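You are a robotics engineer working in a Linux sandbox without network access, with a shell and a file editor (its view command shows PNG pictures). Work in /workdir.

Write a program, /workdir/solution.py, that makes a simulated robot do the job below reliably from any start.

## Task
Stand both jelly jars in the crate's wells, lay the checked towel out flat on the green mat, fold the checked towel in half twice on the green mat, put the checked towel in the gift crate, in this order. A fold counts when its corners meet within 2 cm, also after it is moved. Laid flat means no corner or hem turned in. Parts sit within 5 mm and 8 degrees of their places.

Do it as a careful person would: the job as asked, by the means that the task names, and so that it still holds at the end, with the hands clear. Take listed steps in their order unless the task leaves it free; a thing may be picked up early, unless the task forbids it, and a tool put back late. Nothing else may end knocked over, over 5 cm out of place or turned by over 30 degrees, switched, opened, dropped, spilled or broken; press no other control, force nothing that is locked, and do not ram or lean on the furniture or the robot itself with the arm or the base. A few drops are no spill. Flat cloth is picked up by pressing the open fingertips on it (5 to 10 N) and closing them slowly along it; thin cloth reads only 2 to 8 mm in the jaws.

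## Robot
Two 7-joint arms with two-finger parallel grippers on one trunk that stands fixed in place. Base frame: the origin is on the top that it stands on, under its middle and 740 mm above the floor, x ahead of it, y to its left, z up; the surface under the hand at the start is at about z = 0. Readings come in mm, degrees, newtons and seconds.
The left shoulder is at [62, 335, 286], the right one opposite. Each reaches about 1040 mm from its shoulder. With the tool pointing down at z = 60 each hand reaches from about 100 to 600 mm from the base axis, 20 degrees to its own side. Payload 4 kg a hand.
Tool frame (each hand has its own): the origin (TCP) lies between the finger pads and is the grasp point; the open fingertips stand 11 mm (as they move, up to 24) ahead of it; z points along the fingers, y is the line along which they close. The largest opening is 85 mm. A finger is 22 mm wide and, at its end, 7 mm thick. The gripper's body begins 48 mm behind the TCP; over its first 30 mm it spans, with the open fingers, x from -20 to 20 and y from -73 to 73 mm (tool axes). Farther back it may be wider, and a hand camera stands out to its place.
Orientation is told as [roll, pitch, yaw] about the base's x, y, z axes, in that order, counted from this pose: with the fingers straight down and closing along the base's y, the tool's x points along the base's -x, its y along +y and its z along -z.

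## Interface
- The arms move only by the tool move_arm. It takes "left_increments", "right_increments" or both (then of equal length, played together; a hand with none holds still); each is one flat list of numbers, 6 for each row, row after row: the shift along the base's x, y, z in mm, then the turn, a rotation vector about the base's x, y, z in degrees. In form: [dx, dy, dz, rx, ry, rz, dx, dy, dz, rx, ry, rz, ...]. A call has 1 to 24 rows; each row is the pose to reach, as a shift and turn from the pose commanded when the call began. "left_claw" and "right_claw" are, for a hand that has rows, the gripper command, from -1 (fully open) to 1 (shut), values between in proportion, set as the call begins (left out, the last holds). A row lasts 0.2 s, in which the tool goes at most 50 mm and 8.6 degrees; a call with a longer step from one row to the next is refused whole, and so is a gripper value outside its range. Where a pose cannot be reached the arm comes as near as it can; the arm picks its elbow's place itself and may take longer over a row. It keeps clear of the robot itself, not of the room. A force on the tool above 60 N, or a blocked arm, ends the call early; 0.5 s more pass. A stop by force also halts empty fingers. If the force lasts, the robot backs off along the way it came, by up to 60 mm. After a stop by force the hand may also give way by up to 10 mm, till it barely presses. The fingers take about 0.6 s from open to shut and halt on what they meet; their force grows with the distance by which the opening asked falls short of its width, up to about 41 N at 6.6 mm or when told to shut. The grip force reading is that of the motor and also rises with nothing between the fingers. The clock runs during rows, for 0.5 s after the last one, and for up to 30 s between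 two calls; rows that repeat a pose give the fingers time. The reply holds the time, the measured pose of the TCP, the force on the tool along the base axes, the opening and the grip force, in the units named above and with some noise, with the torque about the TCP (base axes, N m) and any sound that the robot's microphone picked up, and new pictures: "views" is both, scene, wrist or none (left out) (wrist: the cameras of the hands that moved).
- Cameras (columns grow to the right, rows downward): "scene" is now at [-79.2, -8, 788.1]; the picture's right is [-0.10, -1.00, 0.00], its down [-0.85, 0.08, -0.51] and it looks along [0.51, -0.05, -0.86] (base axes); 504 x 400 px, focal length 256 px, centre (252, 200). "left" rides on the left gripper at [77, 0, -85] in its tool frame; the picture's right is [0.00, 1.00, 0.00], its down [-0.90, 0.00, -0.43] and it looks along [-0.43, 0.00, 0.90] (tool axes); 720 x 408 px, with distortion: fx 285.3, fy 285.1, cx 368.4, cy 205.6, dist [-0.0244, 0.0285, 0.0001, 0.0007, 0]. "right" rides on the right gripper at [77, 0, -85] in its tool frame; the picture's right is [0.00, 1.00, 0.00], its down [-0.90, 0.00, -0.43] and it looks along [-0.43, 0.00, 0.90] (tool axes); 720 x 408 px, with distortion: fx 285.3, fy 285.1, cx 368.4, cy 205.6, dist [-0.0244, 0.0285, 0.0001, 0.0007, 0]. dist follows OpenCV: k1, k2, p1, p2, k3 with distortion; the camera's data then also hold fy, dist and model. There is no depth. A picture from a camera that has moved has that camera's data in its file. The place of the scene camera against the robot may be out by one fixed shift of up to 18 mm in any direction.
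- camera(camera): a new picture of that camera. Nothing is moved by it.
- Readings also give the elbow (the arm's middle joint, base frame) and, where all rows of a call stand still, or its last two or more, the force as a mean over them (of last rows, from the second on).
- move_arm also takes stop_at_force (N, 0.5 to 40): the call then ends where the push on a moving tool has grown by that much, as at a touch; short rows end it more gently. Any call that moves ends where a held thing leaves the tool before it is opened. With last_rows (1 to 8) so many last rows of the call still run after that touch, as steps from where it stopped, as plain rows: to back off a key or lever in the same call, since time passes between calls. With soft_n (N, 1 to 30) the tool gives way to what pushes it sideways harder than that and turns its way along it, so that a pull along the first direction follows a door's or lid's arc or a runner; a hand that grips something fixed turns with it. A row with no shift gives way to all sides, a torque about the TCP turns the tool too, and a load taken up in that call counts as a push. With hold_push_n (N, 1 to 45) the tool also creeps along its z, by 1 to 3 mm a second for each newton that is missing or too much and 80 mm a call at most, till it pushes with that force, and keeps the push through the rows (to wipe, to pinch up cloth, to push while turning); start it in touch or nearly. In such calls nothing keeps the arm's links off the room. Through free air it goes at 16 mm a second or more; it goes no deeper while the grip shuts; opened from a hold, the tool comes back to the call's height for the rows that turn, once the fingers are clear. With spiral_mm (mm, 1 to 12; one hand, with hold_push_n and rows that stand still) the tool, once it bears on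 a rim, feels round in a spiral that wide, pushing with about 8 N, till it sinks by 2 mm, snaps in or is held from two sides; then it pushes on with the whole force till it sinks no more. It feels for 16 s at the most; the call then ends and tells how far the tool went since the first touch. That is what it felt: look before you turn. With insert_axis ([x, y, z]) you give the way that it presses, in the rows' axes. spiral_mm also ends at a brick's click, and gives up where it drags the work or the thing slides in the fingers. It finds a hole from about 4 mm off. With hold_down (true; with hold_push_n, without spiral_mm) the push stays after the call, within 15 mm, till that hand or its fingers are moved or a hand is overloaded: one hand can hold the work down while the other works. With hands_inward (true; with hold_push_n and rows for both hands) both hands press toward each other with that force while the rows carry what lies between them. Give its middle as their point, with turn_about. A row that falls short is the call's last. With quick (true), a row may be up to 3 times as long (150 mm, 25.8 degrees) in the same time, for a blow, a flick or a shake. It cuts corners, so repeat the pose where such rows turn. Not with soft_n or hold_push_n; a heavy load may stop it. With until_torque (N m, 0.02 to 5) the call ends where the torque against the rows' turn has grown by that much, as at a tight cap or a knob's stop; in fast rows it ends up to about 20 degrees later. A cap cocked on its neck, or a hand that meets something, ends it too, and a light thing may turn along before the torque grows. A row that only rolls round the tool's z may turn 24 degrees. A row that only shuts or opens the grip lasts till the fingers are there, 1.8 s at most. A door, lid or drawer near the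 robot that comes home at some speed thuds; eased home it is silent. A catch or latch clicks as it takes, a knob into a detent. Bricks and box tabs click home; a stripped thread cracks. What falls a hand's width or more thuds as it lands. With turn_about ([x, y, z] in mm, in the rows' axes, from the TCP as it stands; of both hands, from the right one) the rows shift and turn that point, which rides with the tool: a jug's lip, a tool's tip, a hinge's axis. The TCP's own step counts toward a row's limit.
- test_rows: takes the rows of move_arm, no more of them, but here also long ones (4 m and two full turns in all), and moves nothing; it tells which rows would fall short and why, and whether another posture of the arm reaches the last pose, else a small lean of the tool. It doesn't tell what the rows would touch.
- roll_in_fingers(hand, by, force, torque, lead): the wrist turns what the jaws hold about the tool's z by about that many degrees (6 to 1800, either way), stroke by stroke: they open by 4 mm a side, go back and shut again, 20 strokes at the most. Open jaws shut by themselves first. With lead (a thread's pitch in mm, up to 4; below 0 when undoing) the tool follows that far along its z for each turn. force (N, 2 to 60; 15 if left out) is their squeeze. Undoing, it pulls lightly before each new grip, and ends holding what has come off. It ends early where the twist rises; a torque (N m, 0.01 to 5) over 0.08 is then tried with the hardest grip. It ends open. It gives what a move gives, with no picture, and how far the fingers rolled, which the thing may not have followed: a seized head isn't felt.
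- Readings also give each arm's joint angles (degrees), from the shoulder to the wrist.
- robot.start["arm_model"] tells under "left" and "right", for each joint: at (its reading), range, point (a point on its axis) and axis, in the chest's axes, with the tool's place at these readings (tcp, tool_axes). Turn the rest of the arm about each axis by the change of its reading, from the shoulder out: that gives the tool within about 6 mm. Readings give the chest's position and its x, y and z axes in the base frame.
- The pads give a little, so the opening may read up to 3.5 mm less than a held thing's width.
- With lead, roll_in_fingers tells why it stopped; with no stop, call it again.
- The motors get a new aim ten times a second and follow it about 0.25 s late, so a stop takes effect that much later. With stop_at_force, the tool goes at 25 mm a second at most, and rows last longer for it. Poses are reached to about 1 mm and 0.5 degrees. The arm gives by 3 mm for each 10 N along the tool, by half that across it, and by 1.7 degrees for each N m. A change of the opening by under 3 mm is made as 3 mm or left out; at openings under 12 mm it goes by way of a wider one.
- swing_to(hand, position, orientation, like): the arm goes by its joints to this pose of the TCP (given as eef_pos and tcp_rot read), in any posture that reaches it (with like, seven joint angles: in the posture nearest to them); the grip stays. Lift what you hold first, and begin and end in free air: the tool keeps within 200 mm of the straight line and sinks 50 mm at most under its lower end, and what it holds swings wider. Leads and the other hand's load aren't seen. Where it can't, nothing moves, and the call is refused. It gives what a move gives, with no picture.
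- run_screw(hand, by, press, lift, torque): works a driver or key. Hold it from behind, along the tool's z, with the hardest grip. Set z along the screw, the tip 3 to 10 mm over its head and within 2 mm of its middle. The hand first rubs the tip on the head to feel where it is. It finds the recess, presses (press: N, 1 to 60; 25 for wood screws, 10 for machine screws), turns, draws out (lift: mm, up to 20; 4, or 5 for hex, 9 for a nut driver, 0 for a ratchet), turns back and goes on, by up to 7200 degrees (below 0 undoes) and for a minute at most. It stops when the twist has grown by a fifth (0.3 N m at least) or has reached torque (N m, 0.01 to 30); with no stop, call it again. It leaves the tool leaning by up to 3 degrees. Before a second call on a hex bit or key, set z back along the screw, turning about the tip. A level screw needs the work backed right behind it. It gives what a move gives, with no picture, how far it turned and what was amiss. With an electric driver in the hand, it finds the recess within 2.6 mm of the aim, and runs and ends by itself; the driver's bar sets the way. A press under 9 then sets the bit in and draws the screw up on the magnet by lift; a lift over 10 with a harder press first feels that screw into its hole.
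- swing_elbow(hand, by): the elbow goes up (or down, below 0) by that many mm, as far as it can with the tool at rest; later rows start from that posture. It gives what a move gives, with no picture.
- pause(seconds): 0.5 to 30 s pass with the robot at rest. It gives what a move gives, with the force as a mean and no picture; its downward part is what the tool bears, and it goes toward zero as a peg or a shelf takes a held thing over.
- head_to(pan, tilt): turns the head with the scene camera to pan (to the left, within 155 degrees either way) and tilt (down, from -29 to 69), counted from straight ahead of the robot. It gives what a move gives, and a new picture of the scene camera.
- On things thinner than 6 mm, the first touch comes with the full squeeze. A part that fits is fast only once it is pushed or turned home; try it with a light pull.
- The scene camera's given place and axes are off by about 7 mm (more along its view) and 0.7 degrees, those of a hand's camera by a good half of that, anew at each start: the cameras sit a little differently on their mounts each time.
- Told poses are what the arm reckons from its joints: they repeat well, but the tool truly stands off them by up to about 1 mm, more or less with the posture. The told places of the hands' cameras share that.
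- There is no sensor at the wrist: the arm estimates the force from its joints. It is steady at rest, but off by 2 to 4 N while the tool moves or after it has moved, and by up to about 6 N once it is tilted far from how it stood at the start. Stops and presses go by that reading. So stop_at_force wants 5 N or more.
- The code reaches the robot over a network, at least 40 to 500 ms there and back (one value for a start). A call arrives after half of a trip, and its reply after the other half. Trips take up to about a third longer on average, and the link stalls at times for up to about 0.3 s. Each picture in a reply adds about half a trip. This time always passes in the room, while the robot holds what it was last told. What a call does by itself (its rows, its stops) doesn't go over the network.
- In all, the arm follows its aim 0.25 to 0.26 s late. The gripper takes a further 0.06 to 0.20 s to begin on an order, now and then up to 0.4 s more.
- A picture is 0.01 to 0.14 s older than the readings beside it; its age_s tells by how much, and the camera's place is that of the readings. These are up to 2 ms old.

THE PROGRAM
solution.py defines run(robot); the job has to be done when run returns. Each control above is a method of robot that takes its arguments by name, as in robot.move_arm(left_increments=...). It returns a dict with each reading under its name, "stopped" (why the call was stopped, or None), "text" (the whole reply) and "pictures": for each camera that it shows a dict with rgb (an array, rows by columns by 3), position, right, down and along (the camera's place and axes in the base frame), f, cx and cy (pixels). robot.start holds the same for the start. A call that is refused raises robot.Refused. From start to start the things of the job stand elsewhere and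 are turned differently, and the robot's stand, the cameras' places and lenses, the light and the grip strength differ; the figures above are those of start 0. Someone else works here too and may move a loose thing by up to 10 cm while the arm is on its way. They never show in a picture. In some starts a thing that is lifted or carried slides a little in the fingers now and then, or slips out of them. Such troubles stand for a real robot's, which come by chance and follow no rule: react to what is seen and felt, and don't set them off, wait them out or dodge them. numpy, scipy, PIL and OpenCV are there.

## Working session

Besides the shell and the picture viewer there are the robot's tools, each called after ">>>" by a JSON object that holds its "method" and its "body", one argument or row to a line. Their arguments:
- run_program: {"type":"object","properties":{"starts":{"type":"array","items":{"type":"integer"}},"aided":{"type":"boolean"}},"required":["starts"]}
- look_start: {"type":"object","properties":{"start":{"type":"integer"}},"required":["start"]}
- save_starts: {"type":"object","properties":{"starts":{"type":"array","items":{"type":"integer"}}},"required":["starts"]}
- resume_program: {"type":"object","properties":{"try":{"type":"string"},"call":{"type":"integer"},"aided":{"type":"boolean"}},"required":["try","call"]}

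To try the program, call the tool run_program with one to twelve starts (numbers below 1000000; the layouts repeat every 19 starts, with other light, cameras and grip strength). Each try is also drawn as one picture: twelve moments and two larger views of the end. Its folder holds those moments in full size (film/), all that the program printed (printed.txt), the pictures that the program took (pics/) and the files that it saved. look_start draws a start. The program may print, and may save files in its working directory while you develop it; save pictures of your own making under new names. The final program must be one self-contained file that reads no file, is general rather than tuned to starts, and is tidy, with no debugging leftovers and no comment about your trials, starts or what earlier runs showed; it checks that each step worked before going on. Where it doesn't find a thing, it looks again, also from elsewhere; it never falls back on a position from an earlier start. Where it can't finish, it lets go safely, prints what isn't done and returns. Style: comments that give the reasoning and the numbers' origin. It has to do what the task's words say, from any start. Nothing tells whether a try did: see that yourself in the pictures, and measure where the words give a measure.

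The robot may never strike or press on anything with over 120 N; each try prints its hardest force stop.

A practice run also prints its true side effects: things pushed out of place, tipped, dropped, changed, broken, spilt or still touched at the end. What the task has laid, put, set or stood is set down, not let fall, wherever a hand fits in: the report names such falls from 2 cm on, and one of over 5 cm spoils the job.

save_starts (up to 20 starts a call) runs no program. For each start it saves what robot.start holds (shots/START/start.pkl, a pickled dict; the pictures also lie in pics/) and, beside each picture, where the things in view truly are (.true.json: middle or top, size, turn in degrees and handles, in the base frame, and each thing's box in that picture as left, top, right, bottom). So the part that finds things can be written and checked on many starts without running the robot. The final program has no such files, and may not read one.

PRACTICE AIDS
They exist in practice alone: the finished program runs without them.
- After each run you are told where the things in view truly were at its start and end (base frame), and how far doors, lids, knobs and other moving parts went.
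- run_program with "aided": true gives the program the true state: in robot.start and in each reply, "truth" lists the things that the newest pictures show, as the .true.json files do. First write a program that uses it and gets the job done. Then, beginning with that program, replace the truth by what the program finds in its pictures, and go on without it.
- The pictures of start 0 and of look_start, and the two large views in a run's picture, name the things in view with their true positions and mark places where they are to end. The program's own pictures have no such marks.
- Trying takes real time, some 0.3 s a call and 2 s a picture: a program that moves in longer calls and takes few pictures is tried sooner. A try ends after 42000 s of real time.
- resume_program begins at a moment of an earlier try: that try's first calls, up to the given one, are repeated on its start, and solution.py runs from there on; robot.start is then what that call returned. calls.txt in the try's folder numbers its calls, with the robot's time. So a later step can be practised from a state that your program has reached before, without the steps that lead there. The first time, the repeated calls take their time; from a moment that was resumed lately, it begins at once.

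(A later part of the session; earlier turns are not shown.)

View /workdir/view/m.png

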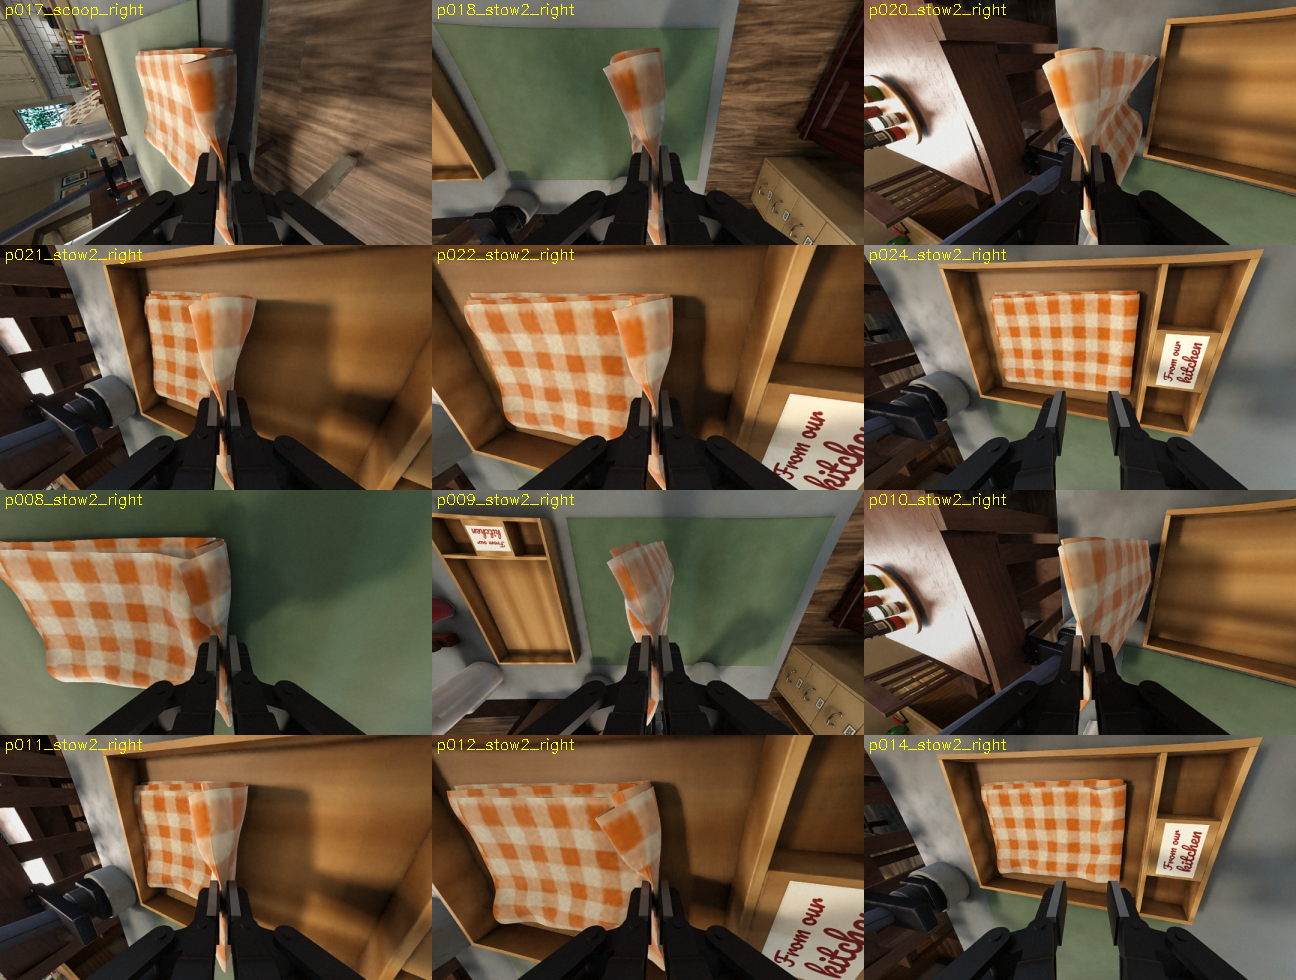

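```bash
cd /workdir; wc -l src/*; cat src/00_head.py src/10_view.py src/15_kinds.py
```

```text
   53 src/00_head.py
  248 src/10_view.py
    2 src/15_kinds.py
  271 src/20_towel.py
  200 src/30_arms.py
  153 src/40_bench.py
  140 src/50_jars.py
  365 src/60_cloth.py
  235 src/65_fold.py
   31 src/70_run.py
 1698 total
"""Stand two jars in the crate's wells, spread the towel on the mat, fold it twice
and lay it in the crate. Lengths are in mm, angles in degrees, all in the base frame."""

import itertools

import cv2
import numpy as np
from scipy import ndimage
from scipy.optimize import least_squares
from scipy.spatial.transform import Rotation


class Box:
    """A kind of rectangular thing: its size, and the mix in which it stands out
    from the grey table by at least twice `contrast`."""

    def __init__(self, size, height, mix, contrast):
        self.size, self.height, self.mix, self.contrast = np.array(size), height, mix, contrast


WORK_AREA = ((0, -750), (800, 600))
FINGER_SHADOWS = [np.array([
    (232, 242), (278, 242), (278, 305), (232, 400), (505, 400), (452, 305), (452, 242), (498, 242),
    (545, 305), (600, 322), (720, 385), (720, 408), (0, 408), (0, 385), (130, 322), (185, 305)])]
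LABEL_RADIUS, LID_RADIUS = 21.0, 25.5

PERIOD = 36.0

HEM_PHASE = 13.7
TOWEL_LONG, TOWEL_SHORT = 436.0, 297.0
STRIPE_DEPTHS = np.array([TOWEL_LONG, TOWEL_SHORT]) / 2 % PERIOD + PERIOD / 4

HANDS = ("left", "right")
SIDE = {"left": 1, "right": -1}
FINGERS_DOWN = np.diag([-1.0, 1, -1])
FINGER = 23.0
WRIST = 310.0
CAMERA = np.array([77.0, 0, -85])
CAMERA_TILT = 25.5
NEAREST, FARTHEST = 272.0, 700.0
OPEN = 85.0
TRAVEL = 140.0

JAR_RADIUS, JAR_HEIGHT, JAR_GRASP = 28.0, 82.0, 41.0
JAR_SLIDE = 30.0
CRATE_FLOOR = 5.0
WELLS = np.array([(136.5, -67), (136.5, 67)])
BAY_MIDDLE, BAY_SIZE = np.array([-34.0, 0]), np.array([267.0, 196])


class Setback(Exception):
    """A step did not come off; the message says what was seen or felt."""

# ---------------------------------------------------------------- pictures

def unit(v):
    v = np.asarray(v, float)
    return v / (np.linalg.norm(v, axis=-1, keepdims=True) + 1e-12)


def heading(degrees):
    return np.array([np.cos(np.radians(degrees)), np.sin(np.radians(degrees))])


def bearing(v):
    return np.degrees(np.arctan2(v[1], v[0]))


def left_of(v):
    return np.asarray(v)[..., ::-1] * [-1, 1]


def dist(a, b):
    return np.linalg.norm(np.subtract(a, b), axis=-1)


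def at_height(xy, z):
    xy = np.asarray(xy, float)
    return np.concatenate([xy, np.broadcast_to(z, xy.shape[:-1])[..., None]], -1)


def placed(pose, local):
    """Table points from points in the frame of a thing at pose (x, y, turn)."""
    along = heading(pose[2])
    return pose[:2] + np.asarray(local, float) @ [along, left_of(along)]


def local_to(pose, xy):
    along = heading(pose[2])
    return (np.asarray(xy, float) - pose[:2]) @ np.array([along, left_of(along)]).T


def wrapped(degrees, middle=0):
    return (degrees - middle + 180) % 360 - 180 + middle


def disc(radius):
    return cv2.getStructuringElement(cv2.MORPH_ELLIPSE, (2 * int(radius) + 1,) * 2)


def blur(image, sigma):
    return cv2.GaussianBlur(np.asarray(image, np.float32), (0, 0), sigma)


class View:
    """A picture and its camera. Colours are compared as logarithms of channel
    ratios, which shadows and exposure leave alone."""

    def __init__(self, picture, camera, mount=np.zeros(6)):
        self.camera = camera
        self.told_place = np.array(picture["position"], float)
        self.told_axes = np.array([picture[k] for k in ("right", "down", "along")], float)
        self.focal = np.array([picture["f"], picture.get("fy", picture["f"])])
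        self.centre = np.array([picture["cx"], picture["cy"]])
        self.lens = list(picture.get("dist", [0.0] * 5))
        self.rgb = np.asarray(picture["rgb"], np.float32)
        self.clear = np.ones(self.rgb.shape[:2], np.float32)
        if camera != "scene":
            for finger in FINGER_SHADOWS:
                cv2.fillPoly(self.clear, [finger], 0.0)
        self.set_mount(mount)

    def set_mount(self, mount):
        """Correct the told pose by a shift (mm) and turn (degrees) in camera axes."""
        self.place = self.told_place + mount[:3] @ self.told_axes
        self.axes = Rotation.from_rotvec(mount[3:], degrees=True).as_matrix() @ self.told_axes

    def pixels(self, points):
        ray = (points - self.place) @ self.axes.T
        x, y = np.moveaxis(ray[..., :2] / np.maximum(ray[..., 2:], 1.0), -1, 0)
        k1, k2, p1, p2, k3 = self.lens
        r = np.minimum(x * x + y * y, 4.0)
        radial = 1 + r * (k1 + r * (k2 + r * k3))
        return self.centre + self.focal * np.stack(
            [x * radial + 2 * p1 * x * y + p2 * (r + 2 * x * x),
             y * radial + 2 * p2 * x * y + p1 * (r + 2 * y * y)], -1)

    def sample(self, points):
        """The colours at a 2-D array of base points, and which of them are in sight."""
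        uv = self.pixels(points).astype(np.float32)
        rgb = cv2.remap(self.rgb, uv, None, cv2.INTER_LINEAR, borderMode=cv2.BORDER_REPLICATE)
        return rgb, cv2.remap(self.clear, uv, None, cv2.INTER_LINEAR) > 0.99


def log_ratio(rgb, over, under):
    # The offset keeps the grain of dark pixels from looking like colour.
    return np.log((rgb[..., over] + 6) / (rgb[..., under] + 6))


def share(rgb, mix):
    """A mix of the channels relative to the brightness."""
    return rgb @ np.float32(mix) / (rgb.mean(-1) + 6)


class Plan:
    """A view redrawn as seen from straight above on the plane at height z;
    columns run along x and rows along y."""

    def __init__(self, view, low, high, z, step):
        self.low, self.step = np.array(low, float), step
        xs, ys = (np.arange(a, b, step) for a, b in zip(low, high))
        self.xy = np.stack(np.meshgrid(xs, ys), -1)
        self.rgb, self.seen = view.sample(at_height(self.xy, z))

    def read(self, image, xy):
        index = (np.asarray(xy) - self.low) / self.step
        flat = ndimage.map_coordinates(np.asarray(image, np.float32),
                                       index.reshape(-1, 2).T[::-1], order=1)
        return flat.reshape(index.shape[:-1])

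    def inside(self, pose, size):
        return (np.abs(local_to(pose, self.xy)) < np.asarray(size) / 2).all(-1)


# ---------------------------------------------------------------- mat, crate and jars

def find_box(view, kind):
    """The rough pose of the mat or the crate: a patch of its size and colour
    with another colour all round it. None if there is none in the picture."""
    plan = Plan(view, *WORK_AREA, kind.height / 2, 5.0)
    tone = share(plan.rgb, kind.mix)
    vote = np.where(plan.seen, np.clip(tone / kind.contrast - 1, -1, 1), 0)
    reach = np.arange(-70, 71) * plan.step
    grid = np.stack(np.meshgrid(reach, reach), -1)
    best, pose = 0.8, None
    for turn in range(-45, 46, 5):
        out = np.abs(grid @ np.array([heading(turn), left_of(heading(turn))]).T) - kind.size / 2
        patch, border = out.max(-1) < 0, np.abs(out.max(-1) - 20) < 12
        score = cv2.filter2D(vote, -1, patch / patch.sum() - border / border.sum(),
                             borderType=cv2.BORDER_CONSTANT)
        if score.max() > best:
            best, pose = score.max(), np.r_[plan.xy.reshape(-1, 2)[score.argmax()], turn]
    return pose


def box_outline(kind):
    """Points along a box's upper outer edge in its own frame, and their outward normals."""
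    points, normals = [], []
    for normal in np.array([[1.0, 0], [0, 1], [-1, 0], [0, -1]]):
        half = np.abs(left_of(normal)) @ kind.size / 2 - 12
        run = np.arange(-half, half, 8.0)[:, None]
        points += list(normal * kind.size / 2 + run * left_of(normal))
        normals += [normal] * len(run)
    return np.array(points), np.array(normals)


def find_steps(view, mix, points, outward, z, reach, least):
    """How far along `outward` from each point a mix of the channels drops most
    steeply, and whether it drops there by the share `least` of the brightness."""
    offsets = np.arange(-reach - 4, reach + 4.1, 0.5)
    rgb, seen = view.sample(at_height(points[:, None] + offsets[:, None] * outward[:, None], z))
    level = ndimage.gaussian_filter1d(rgb @ np.float32(mix), 2, axis=1)
    drop = level[:, :-10] - level[:, 10:]
    # The centre of the slope, unlike its peak, stays put in a grainy picture.
    slope = np.maximum(-np.gradient(level, axis=1), 0) ** 2
    slope *= np.abs(np.arange(len(offsets)) - 5 - drop.argmax(1)[:, None]) <= 6
    good = seen.all(1) & (drop.max(1) > least * rgb.mean((1, 2)))
    return slope @ offsets / (slope.sum(1) + 1e-9), good


def fit_boxes(views, boxes, mounts=None):
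    """Refine the poses in `boxes` (kind: pose) on their outlines in the views and,
    if `mounts` is given, the hand cameras' mounting errors with them: seen from
    opposite sides, a mounting error shifts an outline in opposite directions.
    Returns for each box how many points fit to a pixel, in the direction that has fewer."""
    kinds, cameras = list(boxes), list(mounts or {})

    def unpack(x):
        for i, kind in enumerate(kinds):
            boxes[kind] = x[3 * i:3 * i + 3].copy()
        for camera, mount in zip(cameras, x[3 * len(kinds):].reshape(-1, 6)):
            mounts[camera] = mount.copy()
        for view in views:
            if view.camera in cameras:
                view.set_mount(mounts[view.camera])

    def misfits(x):
        unpack(x)
        return [((view.pixels(at_height(placed(boxes[kind], local), z)) - found) * across).sum(-1)
                for view, kind, local, z, found, across in edges]

    def residuals(x):
        # The cameras are told to within about 4 mm and 0.4 degrees.
        prior = x[3 * len(kinds):].reshape(-1, 6) / [3, 3, 5, 0.4, 0.4, 0.4]
        misfit = np.concatenate(misfits(x))
        return np.r_[misfit / (1 + (misfit / slack) ** 2) ** 0.35, prior.ravel()]

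    x = np.concatenate([boxes[k] for k in kinds] + [mounts[c] for c in cameras])
    for reach, slack in ((22, 4.0), (8, 1.0), (4, 0.5)):
        edges = []
        for view, kind in itertools.product(views, kinds):
            local, normals = box_outline(kind)
            points = placed(boxes[kind], local)
            outward = placed(boxes[kind], normals) - boxes[kind][:2]
            # Where the camera sees a wall from outside, the outline is that wall's foot.
            z = kind.height * (((view.place[:2] - points) * outward).sum(1) < 0)
            shift, good = find_steps(view, kind.mix, points, outward, z[:, None], reach, kind.contrast)
            found = points + shift[:, None] * outward
            uv = view.pixels(at_height(found, z))
            across = left_of(unit(view.pixels(at_height(found + left_of(outward), z)) - uv))
            edges.append((view, kind, local[good], z[good], uv[good], across[good]))
        if sum(len(edge[2]) for edge in edges) < 20:
            return dict.fromkeys(kinds, 0)
        x = least_squares(residuals, x, x_scale="jac", max_nfev=15).x
    fitting = {kind: np.zeros(2) for kind in kinds}
    for (_, kind, local, *_), misfit in zip(edges, misfits(x)):
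        fitting[kind] += (np.abs(local[np.abs(misfit) < 1]) == kind.size / 2).sum(0)
    return {kind: counts.min() for kind, counts in fitting.items()}


def find_lids(view, low, high, z):
    """The centres of the jar lids at height z: a white label in a gold ring. Glare
    can bleach part of the ring, and there the white ends at the lid's edge instead."""
    plan = Plan(view, low, high, z, 2.0)
    yellow = share(plan.rgb, (0.5, 0.5, -1))
    x, y = np.meshgrid(*[np.arange(-15, 16) * plan.step] * 2)
    radius, sector = np.hypot(x, y), (np.arctan2(y, x) / np.pi * 4) // 1 % 8
    gold = []
    for k in range(8):
        ring = (sector == k) & (radius > LABEL_RADIUS) & (radius < LID_RADIUS)
        label = (sector == k) & (np.abs(radius - LABEL_RADIUS + 6) < 3)
        gold.append(cv2.filter2D(yellow, -1, ring / ring.sum() - label / label.sum()))
    gold = np.sort(gold, 0)
    score = np.minimum(gold, 0.4).mean(0) * (gold[0] > -0.1)
    score *= cv2.erode(plan.seen.astype(np.uint8), disc(13))
    spokes = heading(np.arange(0, 360, 7.5)).T
    nudges = np.stack(np.meshgrid(*[np.arange(-6, 6.1, 0.25)] * 2), -1).reshape(-1, 1, 2)
    lids = []
    for centre in plan.xy[(score > 0.12) & (score == cv2.dilate(score, disc(15)))]:
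        for _ in range(2):
            start = centre + (LABEL_RADIUS + 2) * spokes
            shift, good = find_steps(view, (-0.2, 0, 1), start, spokes, z, 5, 0.1)
            radii = dist(start + shift[:, None] * spokes, centre + nudges)
            off = np.minimum(np.abs(radii - LABEL_RADIUS), np.abs(radii - LID_RADIUS) + 0.2)
            best = (np.minimum(off, 1.5) ** 2 * good).sum(1).argmin()
            centre = centre + nudges[best, 0]
        if (good & (off[best] < 1.2)).mean() > 0.65 and all(dist(centre, c) > 30 for c in lids):
            lids.append(centre)
    return lids


MAT = Box((390.0, 540.0), 2.0, (-0.6, 1, -0.4), 0.1)
CRATE = Box((347.0, 208.0), 40.0, (1, 0, -1), 0.3)
```

```bash
cd /workdir; cat src/20_towel.py src/30_arms.py
```

```text
# ---------------------------------------------------------------- the towel

class Towel:
    """The towel's outline in one view, and which stretches of it are hems."""

    STEP = 2.0  # spacing of the outline's points

    def __init__(self, view, centre, z, keep_out=()):
        plan = self.plan = Plan(view, np.subtract(centre, (400, 420)), np.add(centre, (400, 420)),
                                z, 1.25)
        self.dye = blur(log_ratio(plan.rgb, 0, 2), 0.8)
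        self.mask = self.segment(keep_out)
        self.area = self.mask.sum() * plan.step ** 2
        if self.area > 0:
            self.trace()

    def segment(self, keep_out):
        """The dark checks show as dots of dye that nothing else on the table has.
        All three shades are equally bright in the red channel, so the region is
        grown from the dots up to the strongest edge in that channel."""
        plan, px = self.plan, 1 / self.plan.step
        free = plan.seen.copy()
        for pose, size in keep_out:
            free &= ~plan.inside(pose, size)
        yellow = blur(log_ratio(plan.rgb, 1, 2), 2 * px)
        dots = cv2.morphologyEx(yellow, cv2.MORPH_TOPHAT, disc(15 * px)) > 0.25
        dots &= free & (log_ratio(plan.rgb, 0, 1) > 0.2) & (plan.rgb[..., 0] > 60)
        dots = cv2.morphologyEx(dots.astype(np.uint8), cv2.MORPH_OPEN, disc(2 * px))
        groups, count = ndimage.label(ndimage.distance_transform_edt(1 - dots) < 24 * px)
        if dots.sum() < 600 * px * px:
            return np.zeros_like(free)
        sizes = [ndimage.label(dots * (groups == k + 1))[1] for k in range(count)]
        dots = dots * (groups == np.argmax(sizes) + 1)
        away = ndimage.distance_transform_edt(1 - dots) * plan.step
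        red = blur(plan.rgb[..., 0], 1)
        bright = red / (blur(red * dots, 20 * px) / (blur(dots, 20 * px) + 1e-6) + 1)
        # Overexposed orange turns yellow-green, but the mat is far darker.
        green = (blur(share(plan.rgb, MAT.mix), 1) > MAT.contrast) & (bright < 0.75)
        grey = (away > 35) & (away < 80) & free & ~green
        cast = np.percentile(self.dye[grey], 30) if grey.sum() > 500 else 0.0
        warm = (self.dye > cast + 0.3) & (bright > 0.7) & (away < 28) & ~green & free
        cool = (self.dye < cast + 0.08) & (bright < 0.9)
        seeds = np.zeros(free.shape, np.int32)
        seeds[cv2.erode((green | cool | (bright < 0.4)).astype(np.uint8), disc(1)) > 0] = 1
        seeds[away > 34] = 1
        seeds[cv2.erode(warm.astype(np.uint8), disc(2)) > 0] = 2
        # What is out of sight seeds neither side, and its black border lets nothing through.
        relief = np.repeat((red * free).astype(np.uint8)[..., None], 3, -1)
        grown = (cv2.watershed(relief, seeds * free) == 2) & free
        grown = cv2.morphologyEx(grown.astype(np.uint8), cv2.MORPH_CLOSE, disc(3))
        parts, count = ndimage.label(cv2.morphologyEx(grown, cv2.MORPH_OPEN, disc(2)))
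        if count == 0:
            return np.zeros_like(free)
        return ndimage.binary_fill_holes(parts == np.bincount(parts.ravel())[1:].argmax() + 1)

    def trace(self):
        plan = self.plan
        contour = max(cv2.findContours(self.mask.astype(np.uint8), cv2.RETR_EXTERNAL,
                                       cv2.CHAIN_APPROX_NONE)[0], key=len)
        if cv2.contourArea(contour, True) < 0:
            contour = contour[::-1]
        line = ndimage.gaussian_filter1d(plan.low + contour[:, 0] * plan.step, 1.5, 0, mode="wrap")
        along = np.r_[0, np.cumsum(dist(line, np.roll(line, -1, 0)))]
        even = np.arange(0, along[-1], self.STEP)
        line = np.stack([np.interp(even, along[:-1], c, period=along[-1]) for c in line.T], -1)
        self.tangent = unit(np.roll(line, -6, 0) - np.roll(line, 6, 0))
        inward = left_of(self.tangent)
        # The mask ends one pixel short of the edge.
        self.line = line - plan.step * inward
        self.cut = plan.read(plan.seen, self.line - 5 * inward) < 0.5

        # Beside a hem the stripes run parallel to the outline, and a dyed stripe
        # begins right at the hem or half a period in. Folds cut the checks anywhere.
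        depth = np.arange(3, 3 + PERIOD, 1.5)
        strip = np.minimum(plan.read(self.dye, self.line[:, None] + depth[:, None] * inward[:, None]), 1.6)
        strip -= strip.mean(1, keepdims=True)
        span = int(PERIOD / self.STEP)
        wave = ndimage.uniform_filter1d(strip @ np.exp(-2j * np.pi * depth / PERIOD), span, mode="wrap")
        power = ndimage.uniform_filter1d((strip ** 2).sum(1), span, mode="wrap")
        wave *= np.exp(2j * np.pi * HEM_PHASE / PERIOD) / np.sqrt(power * len(depth) / 2 + 1e-6)
        self.wave = wave
        self.hem = np.where(self.cut, 0, wave.real - 0.5 * np.sign(wave.real) * np.minimum(
            np.abs(wave.imag), 2 * np.abs(wave.real)))

    def stretch(self, index, start, end):
        """Indices of the outline from `start` to `end` mm past a point (before it if negative)."""
        steps = np.arange(abs(start), abs(end), self.STEP) / self.STEP
        return (index + np.sign(end) * steps).astype(int) % len(self.line)

    def tips(self):
        """The places where the outline turns outward sharply."""
        line = self.line
        back, on = unit(np.roll(line, 12, 0) - line), unit(np.roll(line, -12, 0) - line)
        turn = np.degrees(np.arctan2((left_of(-back) * on).sum(1), (-back * on).sum(1)))
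        peaks = (turn > 35) & (turn == ndimage.maximum_filter1d(turn, 35, mode="wrap"))
        found = [self.tip_at(i) for i in np.flatnonzero(peaks) if not self.cut[i]]
        found.sort(key=lambda tip: -tip.quality)
        return [tip for i, tip in enumerate(found)
                if all(dist(tip.point, better.point) > 30 for better in found[:i])]

    def tip_at(self, index):
        """A tip is a corner of the towel where two hems meet at a right angle. The
        hems are also tried further out, past a curled or turned-in end."""
        point = self.line[index]
        near = self.plan.xy[self.mask]
        tip = Tip(point, unit(near[dist(near, point) < 55].mean(0) - point))
        for start, end, worth in ((10, 64, 1.0), (35, 95, 0.8), (60, 120, 0.6)):
            sides = [self.stretch(index, sign * start, sign * end) for sign in (1, -1)]
            lines = [fit_line(self.line[side]) for side in sides]
            hems = np.array([direction for _, direction in lines])
            hemlike = min(abs(self.hem[side[7:]].mean()) for side in sides)
            if hemlike < 0.55 or left_of(hems[0]) @ hems[1] < np.cos(np.radians(20)):
                continue
            corner = crossing(*lines)
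            gap = dist(self.line, corner).min()
            quality = worth * np.clip((40 - gap) / 34, 0, 1)
            if quality > tip.quality:
                tip = Tip(corner, unit(hems.sum(0)), hems, quality, gap)
        return tip

    def hem_ends(self):
        """Points 16 mm short of where a hem leaves the outline; gaps of 20 mm are bridged."""
        found = []
        for sign in (1, -1):
            hem = ndimage.maximum_filter1d(sign * self.hem > 0.55, 11, mode="wrap")
            hem = ndimage.minimum_filter1d(hem, 11 + 16, mode="wrap")
            found += [Tip(self.line[i], left_of(self.tangent[i]))
                      for i in np.flatnonzero(hem != np.roll(hem, 1))]
        return found

    def hem_between(self, a, b):
        """How much of the straight way from a to b has a hem beside it."""
        along = unit(b - a)
        local = (self.line - a) @ np.array([along, left_of(along)]).T
        beside = (local[:, 0] > 0) & (local[:, 0] < dist(a, b)) & (np.abs(local[:, 1]) < 35)
        beside &= np.abs(self.tangent @ along) > 0.9
        return abs(self.hem[beside & (np.abs(self.hem) > 0.55)].sum()) * self.STEP

    def beside(self, a, b, band):
        """Which points of the outline run along the straight way from a to b."""
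        local = local_to(np.r_[a, bearing(b - a)], self.line)
        return (np.abs(local[:, 1]) < band) & (self.tangent @ unit(b - a) > 0.8)

    def quad(self):
        """The corners of an outline with four sides, in the order near right, far right,
        far left, near left. A side may be bowed, so in the end only its parts near a corner count."""
        corners = cv2.boxPoints(cv2.minAreaRect(self.line.astype(np.float32))).astype(float)
        middle = corners.mean(0)
        corners = np.array(sorted(corners, key=lambda c: bearing(c - middle)))
        for band, reach in ((25, np.inf), (25, 130), (8, 110)):
            fitted = []
            for k, corner in enumerate(corners):
                lines = []
                for a, b in ((corners[k - 1], corner), (corner, corners[k - 3])):
                    side = self.beside(a, b, band) & (dist(self.line, corner) < reach)
                    lines.append(fit_line(self.line[side]) if side.sum() > 10 else (a, unit(b - a)))
                fitted.append(crossing(*lines))
            corners = np.array(fitted)
        return corners

    def hemmed(self):
        """The least share that any of the four sides has of one and the same hem; a side
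        that is turned in cuts the checks elsewhere. The corners blur the last 30 mm."""
        corners, shares = self.quad(), []
        for a, b in zip(corners, np.roll(corners, -1, 0)):
            local = local_to(np.r_[a, bearing(b - a)], self.line)
            hem = self.hem[(np.abs(local - (dist(a, b) / 2, 0)) < (dist(a, b) / 2 - 30, 40)).all(1)]
            shares.append(max((hem > 0.3).sum(), (hem < -0.3).sum()) / max(len(hem), 1))
        return min(shares)

    def halfway(self, a, b, inset):
        """The point `inset` inside the side from corner a to corner b that halves the cloth.
        The checks are centred on the towel, so it is on the nearest edge of a stripe,
        even where a ruffled end makes the outline's middle a few mm out."""
        along = unit(b - a)
        point = (a + b) / 2 + 25 * left_of(along)
        run, band = np.arange(-PERIOD, PERIOD, 1.0), np.arange(-9, 9, 2.0)
        strip = self.plan.read(self.dye, point + run[:, None, None] * along + band[:, None] * left_of(along))
        strip = np.minimum(strip, 1.6).mean(1)
        dyed = np.angle((strip - strip.mean()) @ np.exp(2j * np.pi * run / PERIOD)) * PERIOD / (2 * np.pi)
        return self.inside_edge(point + (dyed % (PERIOD / 2) - PERIOD / 4) * along, left_of(along), inset)

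    def inside_edge(self, point, inward, inset):
        """The point, moved along `inward` to lie `inset` inside the outline a finger's width around."""
        local = local_to(np.r_[point, bearing(inward)], self.line)
        edge = (np.abs(local[:, 1]) < 14) & (np.abs(local[:, 0]) < 60)
        if not edge.any():
            raise Setback("the towel's edge is not straight")
        return point + (np.percentile(local[edge, 0], 25) + inset) * inward

    def corner_frame(self, number):
        """A corner of the quad, and the ways from it along the long and the short side."""
        corners = self.quad()
        return corners[number], unit(corners[[3 - number, number ^ 1]] - corners[number])

    def stripes(self, corner, ways):
        """The two sets of stripes near a corner: the direction across each, and how
        far from the corner the middle of a dyed stripe lies, give or take whole periods."""
        offsets = self.plan.xy - corner
        weight = np.maximum(1 - (dist(offsets, 56 * ways.sum(0)) / 48) ** 2, 0)
        near = weight > 0
        dye = np.minimum(self.dye[near], 1.6)
        dye = weight[near] * (dye - np.average(dye, weights=weight[near]))
        normals, depths = [], []
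        for way in ways:
            trials = heading(bearing(way) + np.arange(-12, 12.1, 0.5)).T
            waves = dye @ np.exp(2j * np.pi / PERIOD * offsets[near] @ trials.T)
            best = np.abs(waves).argmax()
            normals.append(trials[best])
            depths.append(np.angle(waves[best]) * PERIOD / (2 * np.pi))
        return np.array(normals), np.array(depths)

    def first_stripes(self, number):
        """Which of the two possible depths the first dyed stripes have at a corner of the flat towel."""
        _, depths = self.stripes(*self.corner_frame(number))
        return STRIPE_DEPTHS + PERIOD / 2 * np.round((depths - STRIPE_DEPTHS) / (PERIOD / 2))

    def top_corner(self, number, first_stripes):
        """Where the top layer's own corner lies. Against the layers below its edge
        hardly shows, but its checks tell, if it is at most 28 mm inside the outline."""
        corner, ways = self.corner_frame(number)
        normals, depths = self.stripes(corner, ways)
        return corner + np.linalg.solve(normals, (depths - first_stripes + 8) % PERIOD - 8)


class Tip:
    """A point of the outline; `quality` runs from 0 for a mere fold to 1 for a
    corner of the towel that lies flat, and `gap` is how much of a corner is missing."""

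    def __init__(self, point, inward, hems=(), quality=0.0, gap=0.0):
        self.point, self.inward, self.hems, self.quality, self.gap = point, inward, hems, quality, gap

    def hem_towards(self, other):
        """The hem that runs from this corner to another point, if one does."""
        along = unit(other.point - self.point)
        return next((hem for hem in self.hems if hem @ along > np.cos(np.radians(20))), None)


def fit_line(points):
    """A point on the line through the points and its direction, from first to last."""
    fit = cv2.fitLine(points.astype(np.float32), cv2.DIST_L1, 0, 0.01, 0.01).ravel().astype(float)
    return fit[2:], fit[:2] * (1 if fit[:2] @ (points[-1] - points[0]) >= 0 else -1)


def crossing(first, second):
    (a, u), (b, v) = first, second
    return a + u * ((b - a) @ left_of(v)) / (u @ left_of(v) + 1e-9)


def ranked_pairs(towel):
    """Pairs of places to hold the towel up by, the most promising first.

    Held by two corners of a hem it hangs flat. Held by one corner and a point
    on one of its hems, that corner's other hem hangs straight and offers two
    corners next time. Held by any two far points, it trails a corner. A hem
    that is not in sight all the way may have a flap on it, which stays draped over it."""
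    pairs = []
    for a, b in itertools.combinations(towel.tips() + towel.hem_ends(), 2):
        span = dist(a.point, b.point)
        if span < 190:
            continue
        ends = [p.quality * (p.hem_towards(q) is not None) for p, q in ((a, b), (b, a))]
        if span > TOWEL_LONG + 25:
            ends = [0, 0]
        long = span > TOWEL_SHORT + 35
        uncovered = min(towel.hem_between(a.point, b.point) / (0.85 * span - 25), 1) ** 2
        worth = max(ends) * (800 if long else 400) + min(ends) * (400 if span > TOWEL_SHORT - 35 else 100)
        score = span * (0.8 + 0.6 * uncovered) + worth * (0.3 + 0.7 * uncovered)
        pairs.append((score, a, b))
    return sorted(pairs, key=lambda pair: -pair[0])

# ---------------------------------------------------------------- moving the arms

def hand_pose(xy, z, yaw, lean=(0, 0)):
    """A pose is the place of the shut fingertips, the hand's yaw, and how far the
    wrist leans from upright towards x and y. The fingers close across the yaw's heading."""
    return np.array([xy[0], xy[1], z, yaw, lean[0], lean[1]], float)


def shifted(pose, by=(0, 0), z=None):
    return hand_pose(pose[:2] + by, pose[2] if z is None else z, pose[3], pose[4:])


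def tool_frame(pose):
    lean = Rotation.from_rotvec([-pose[5], pose[4], 0], degrees=True)
    axes = (lean * Rotation.from_euler("z", pose[3], degrees=True)).as_matrix() @ FINGERS_DOWN
    return pose[:3] - FINGER * axes[:, 2], axes


def camera_pose(xy, z, yaw, pitch):
    """The pose that puts a hand's camera at a place; at CAMERA_TILT it looks straight down."""
    pose = hand_pose((0, 0), 0, yaw, pitch * heading(yaw))
    tcp, axes = tool_frame(pose)
    pose[:3] = np.r_[xy, z] - tcp - axes @ CAMERA
    return pose


def wrist_offset(hand, pose):
    """The way from the shoulder to the wrist, whose length the elbow limits."""
    lean = np.radians(np.hypot(*pose[4:]))
    up = np.r_[np.sin(lean) * unit(pose[4:]), np.cos(lean)]
    return pose[:3] + (FINGER + WRIST) * up - (62, 335 * SIDE[hand], 286)


def in_reach(hand, pose, margin=6):
    span = np.linalg.norm(wrist_offset(hand, pose))
    return NEAREST + margin < span < FARTHEST - margin


def leaned_into_reach(hand, pose):
    pose = pose.copy()
    while not in_reach(hand, pose, 0) and np.hypot(*pose[4:]) < 55:
        offset = wrist_offset(hand, pose)
        step = unit(offset[:2]) * (0.5 if np.linalg.norm(offset) < 2 * NEAREST else -0.5)
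        pose[4:] += step
        if step @ offset[:2] < 0 and np.linalg.norm(offset[:2]) < 50:
            break
    return pose


def level_pose(hand, xy, z, yaw):
    """The most upright pose in reach that keeps both fingertips level, or None.
    Leaning far towards the camera's side would lower the camera onto the table."""
    for lean in sorted(range(-24 - int(z / 2.5), 46), key=abs):
        pose = hand_pose(xy, z, yaw, lean * heading(yaw))
        if in_reach(hand, pose):
            return pose
    return None


def gap_between(poses):
    """The room between the two hands, each taken as the balls of HAND_HULL."""
    left, right = (tcp + HAND_HULL[:, :3] @ axes.T for tcp, axes in map(tool_frame, poses.values()))
    return (dist(left[:, None], right) - HAND_HULL[:, 3:] - HAND_HULL[:, 3]).min()


def subdivided(ways, step, turn):
    """Waypoints (hands by points by 6) with points put in between, in step for all hands."""
    points = [ways[:, 0]]
    for a, b in zip(np.moveaxis(ways[:, :-1], 1, 0), np.moveaxis(ways[:, 1:], 1, 0)):
        angle = np.abs(b[:, 3] - a[:, 3]) + dist(a[:, 4:], b[:, 4:])
        count = int(max(dist(a[:, :3], b[:, :3]).max() / step, angle.max() / turn)) + 1
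        points += list(np.linspace(a, b, count + 1)[1:])
    return np.stack(points, 1)


def increments(frames, origin):
    """Rows for the robot. Turns are counted on past half a circle, so that the
    way from row to row is the short one."""
    rows, last = [], np.zeros(3)
    for tcp, axes in frames:
        turn = Rotation.from_matrix(axes @ origin[1].T).as_rotvec(degrees=True)
        last = min(turn, turn - 360 * unit(turn), key=lambda option: dist(option, last))
        rows += [*(tcp - origin[0]), *last]
    return [float(value) for value in rows]


HAND_HULL = np.array([(0, 0, z, 48) for z in range(-90, -340, -40)]
                     + [(0, y, -55, 25) for y in (-42, 0, 42)] + [(75, 0, -95, 30)], float)
ELBOW_OUT = {"left": [-10, 25, -45, 90, 18, 75, 55], "right": [-45, 25, -50, 90, 22, 75, 55]}


class Arms:
    """Moves the hands along paths: a dict that gives a list of poses for each hand."""

    def __init__(self, robot):
        self.robot, self.reading = robot, robot.start

    def frame(self, hand):
        turn = Rotation.from_euler("xyz", self.reading[hand + "_tcp_rot"], degrees=True)
        return np.array(self.reading[hand + "_eef_pos"], float), turn.as_matrix() @ FINGERS_DOWN

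    def pose(self, hand):
        tcp, axes = self.frame(hand)
        tip, up = tcp + FINGER * axes[:, 2], -axes[:, 2]
        lean = unit(up[:2]) * np.degrees(np.arccos(min(up[2], 1)))
        upright = Rotation.from_rotvec([lean[1], -lean[0], 0], degrees=True).apply(-axes[:, 0])
        return hand_pose(tip, tip[2], wrapped(bearing(upright), 130 * SIDE[hand]), lean)

    def width(self, hand):
        return self.reading[hand + "_grip_width"]

    def force(self, hand):
        return self.reading[hand + "_contact_force"][2]

    def rows(self, paths, step, turn):
        """The poses of each hand row by row, leaned where the arm needs it."""
        count = max(map(len, paths.values())) + 1
        ways = [[self.pose(hand), *path] for hand, path in paths.items()]
        ways = subdivided(np.array([way + way[-1:] * (count - len(way)) for way in ways]), step, turn)
        for hand, way in zip(paths, ways):
            way[1:] = np.reshape([leaned_into_reach(hand, pose) for pose in way[1:]], (-1, 6))
        return dict(zip(paths, subdivided(ways, step, turn)[:, 1:]))

    def can_follow(self, paths):
        step = 120
        while max(map(len, (rows := self.rows(paths, step, step / 2)).values())) > 24:
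            step *= 1.3
        try:
            reply = self.robot.test_rows(**{
                hand + "_increments": increments(map(tool_frame, way), self.frame(hand))
                for hand, way in rows.items()})
        except self.robot.Refused:
            return False
        return "fall short" not in reply["text"]

    def move(self, paths, openings=None, step=45, rest=0, views=None, **options):
        """Follow the paths, at most `step` mm a row, then stand for `rest` rows. The
        openings are set at the outset. Returns False where a guarded move is stopped."""
        rows = self.rows({hand: path or [self.pose(hand)] for hand, path in paths.items()}, step, 8.2)
        frames = {hand: [tool_frame(pose) for pose in [*way, *way[-1:].repeat(rest, 0)]]
                  for hand, way in rows.items()}
        origins = {hand: self.frame(hand) for hand in paths}
        for hand, opening in (openings or {}).items():
            options[hand + "_claw"] = 1 - 2 * opening / OPEN
        count = max(map(len, frames.values()))
        for first in range(0, count, 24):
            for hand, way in frames.items():
                options[hand + "_increments"] = increments(way[first:first + 24], origins[hand])
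                origins[hand] = way[first:first + 24][-1]
            if views and first + 24 >= count:
                options["views"] = views
            self.reading = self.robot.move_arm(**options)
            if self.reading["stopped"] and not ("hold_push_n" in options and "left the tool" in self.reading["stopped"]):
                if "stop_at_force" in options:
                    return False
                raise Setback(self.reading["stopped"])
        if "hold_push_n" not in options:
            for hand, way in rows.items():
                # The first move after a press ends a few mm off in height.
                if (np.abs(self.pose(hand) - way[-1]) > (8, 8, 15, 6, 6, 6)).any():
                    raise Setback(f"the {hand} hand fell short")
        return True

    def press(self, hands, force, **options):
        """Creep down until each hand bears on what is below it. The push outlasts the call."""
        for _ in range(3):
            self.move(dict.fromkeys(hands, []), rest=5, hold_push_n=force, **options)
            if all(self.force(hand) > force - 2 for hand in hands):
                return

    def try_move(self, *args, **options):
        """For the way out of a setback, where a further stop is no reason to stay."""
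        try:
            return self.move(*args, **options)
        except (Setback, self.robot.Refused):
            return False

    def swing(self, hand, pose):
        """Go to a pose with the elbow up and outward. Rows let it drift, in the end
        into the other arm's way or round behind the shoulder."""
        tcp, axes = tool_frame(pose)
        turn = Rotation.from_matrix(axes @ FINGERS_DOWN).as_euler("xyz", degrees=True)
        drift = np.subtract(self.reading[hand + "_joint angles"], ELBOW_OUT[hand])[:3]
        if dist(tcp, self.frame(hand)[0]) > 10 or np.abs(drift).max() > 30:
            try:
                self.reading = self.robot.swing_to(hand=hand, position=tcp.tolist(),
                                                   orientation=turn.tolist(), like=ELBOW_OUT[hand])
            except self.robot.Refused:
                self.try_move(self.over({hand: pose}))

    def over(self, poses):
        """Paths that rise clear of jars and cloth, cross over and come down to the poses."""
        paths = {}
        for hand, pose in poses.items():
            start, end = (shifted(p, z=max(p[2], TRAVEL)) for p in (self.pose(hand), pose))
            # The turn is over before the hands come close to each other.
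            paths[hand] = [start, np.r_[0.3 * start[:3] + 0.7 * end[:3], end[3:]], end, pose]
        return paths
```

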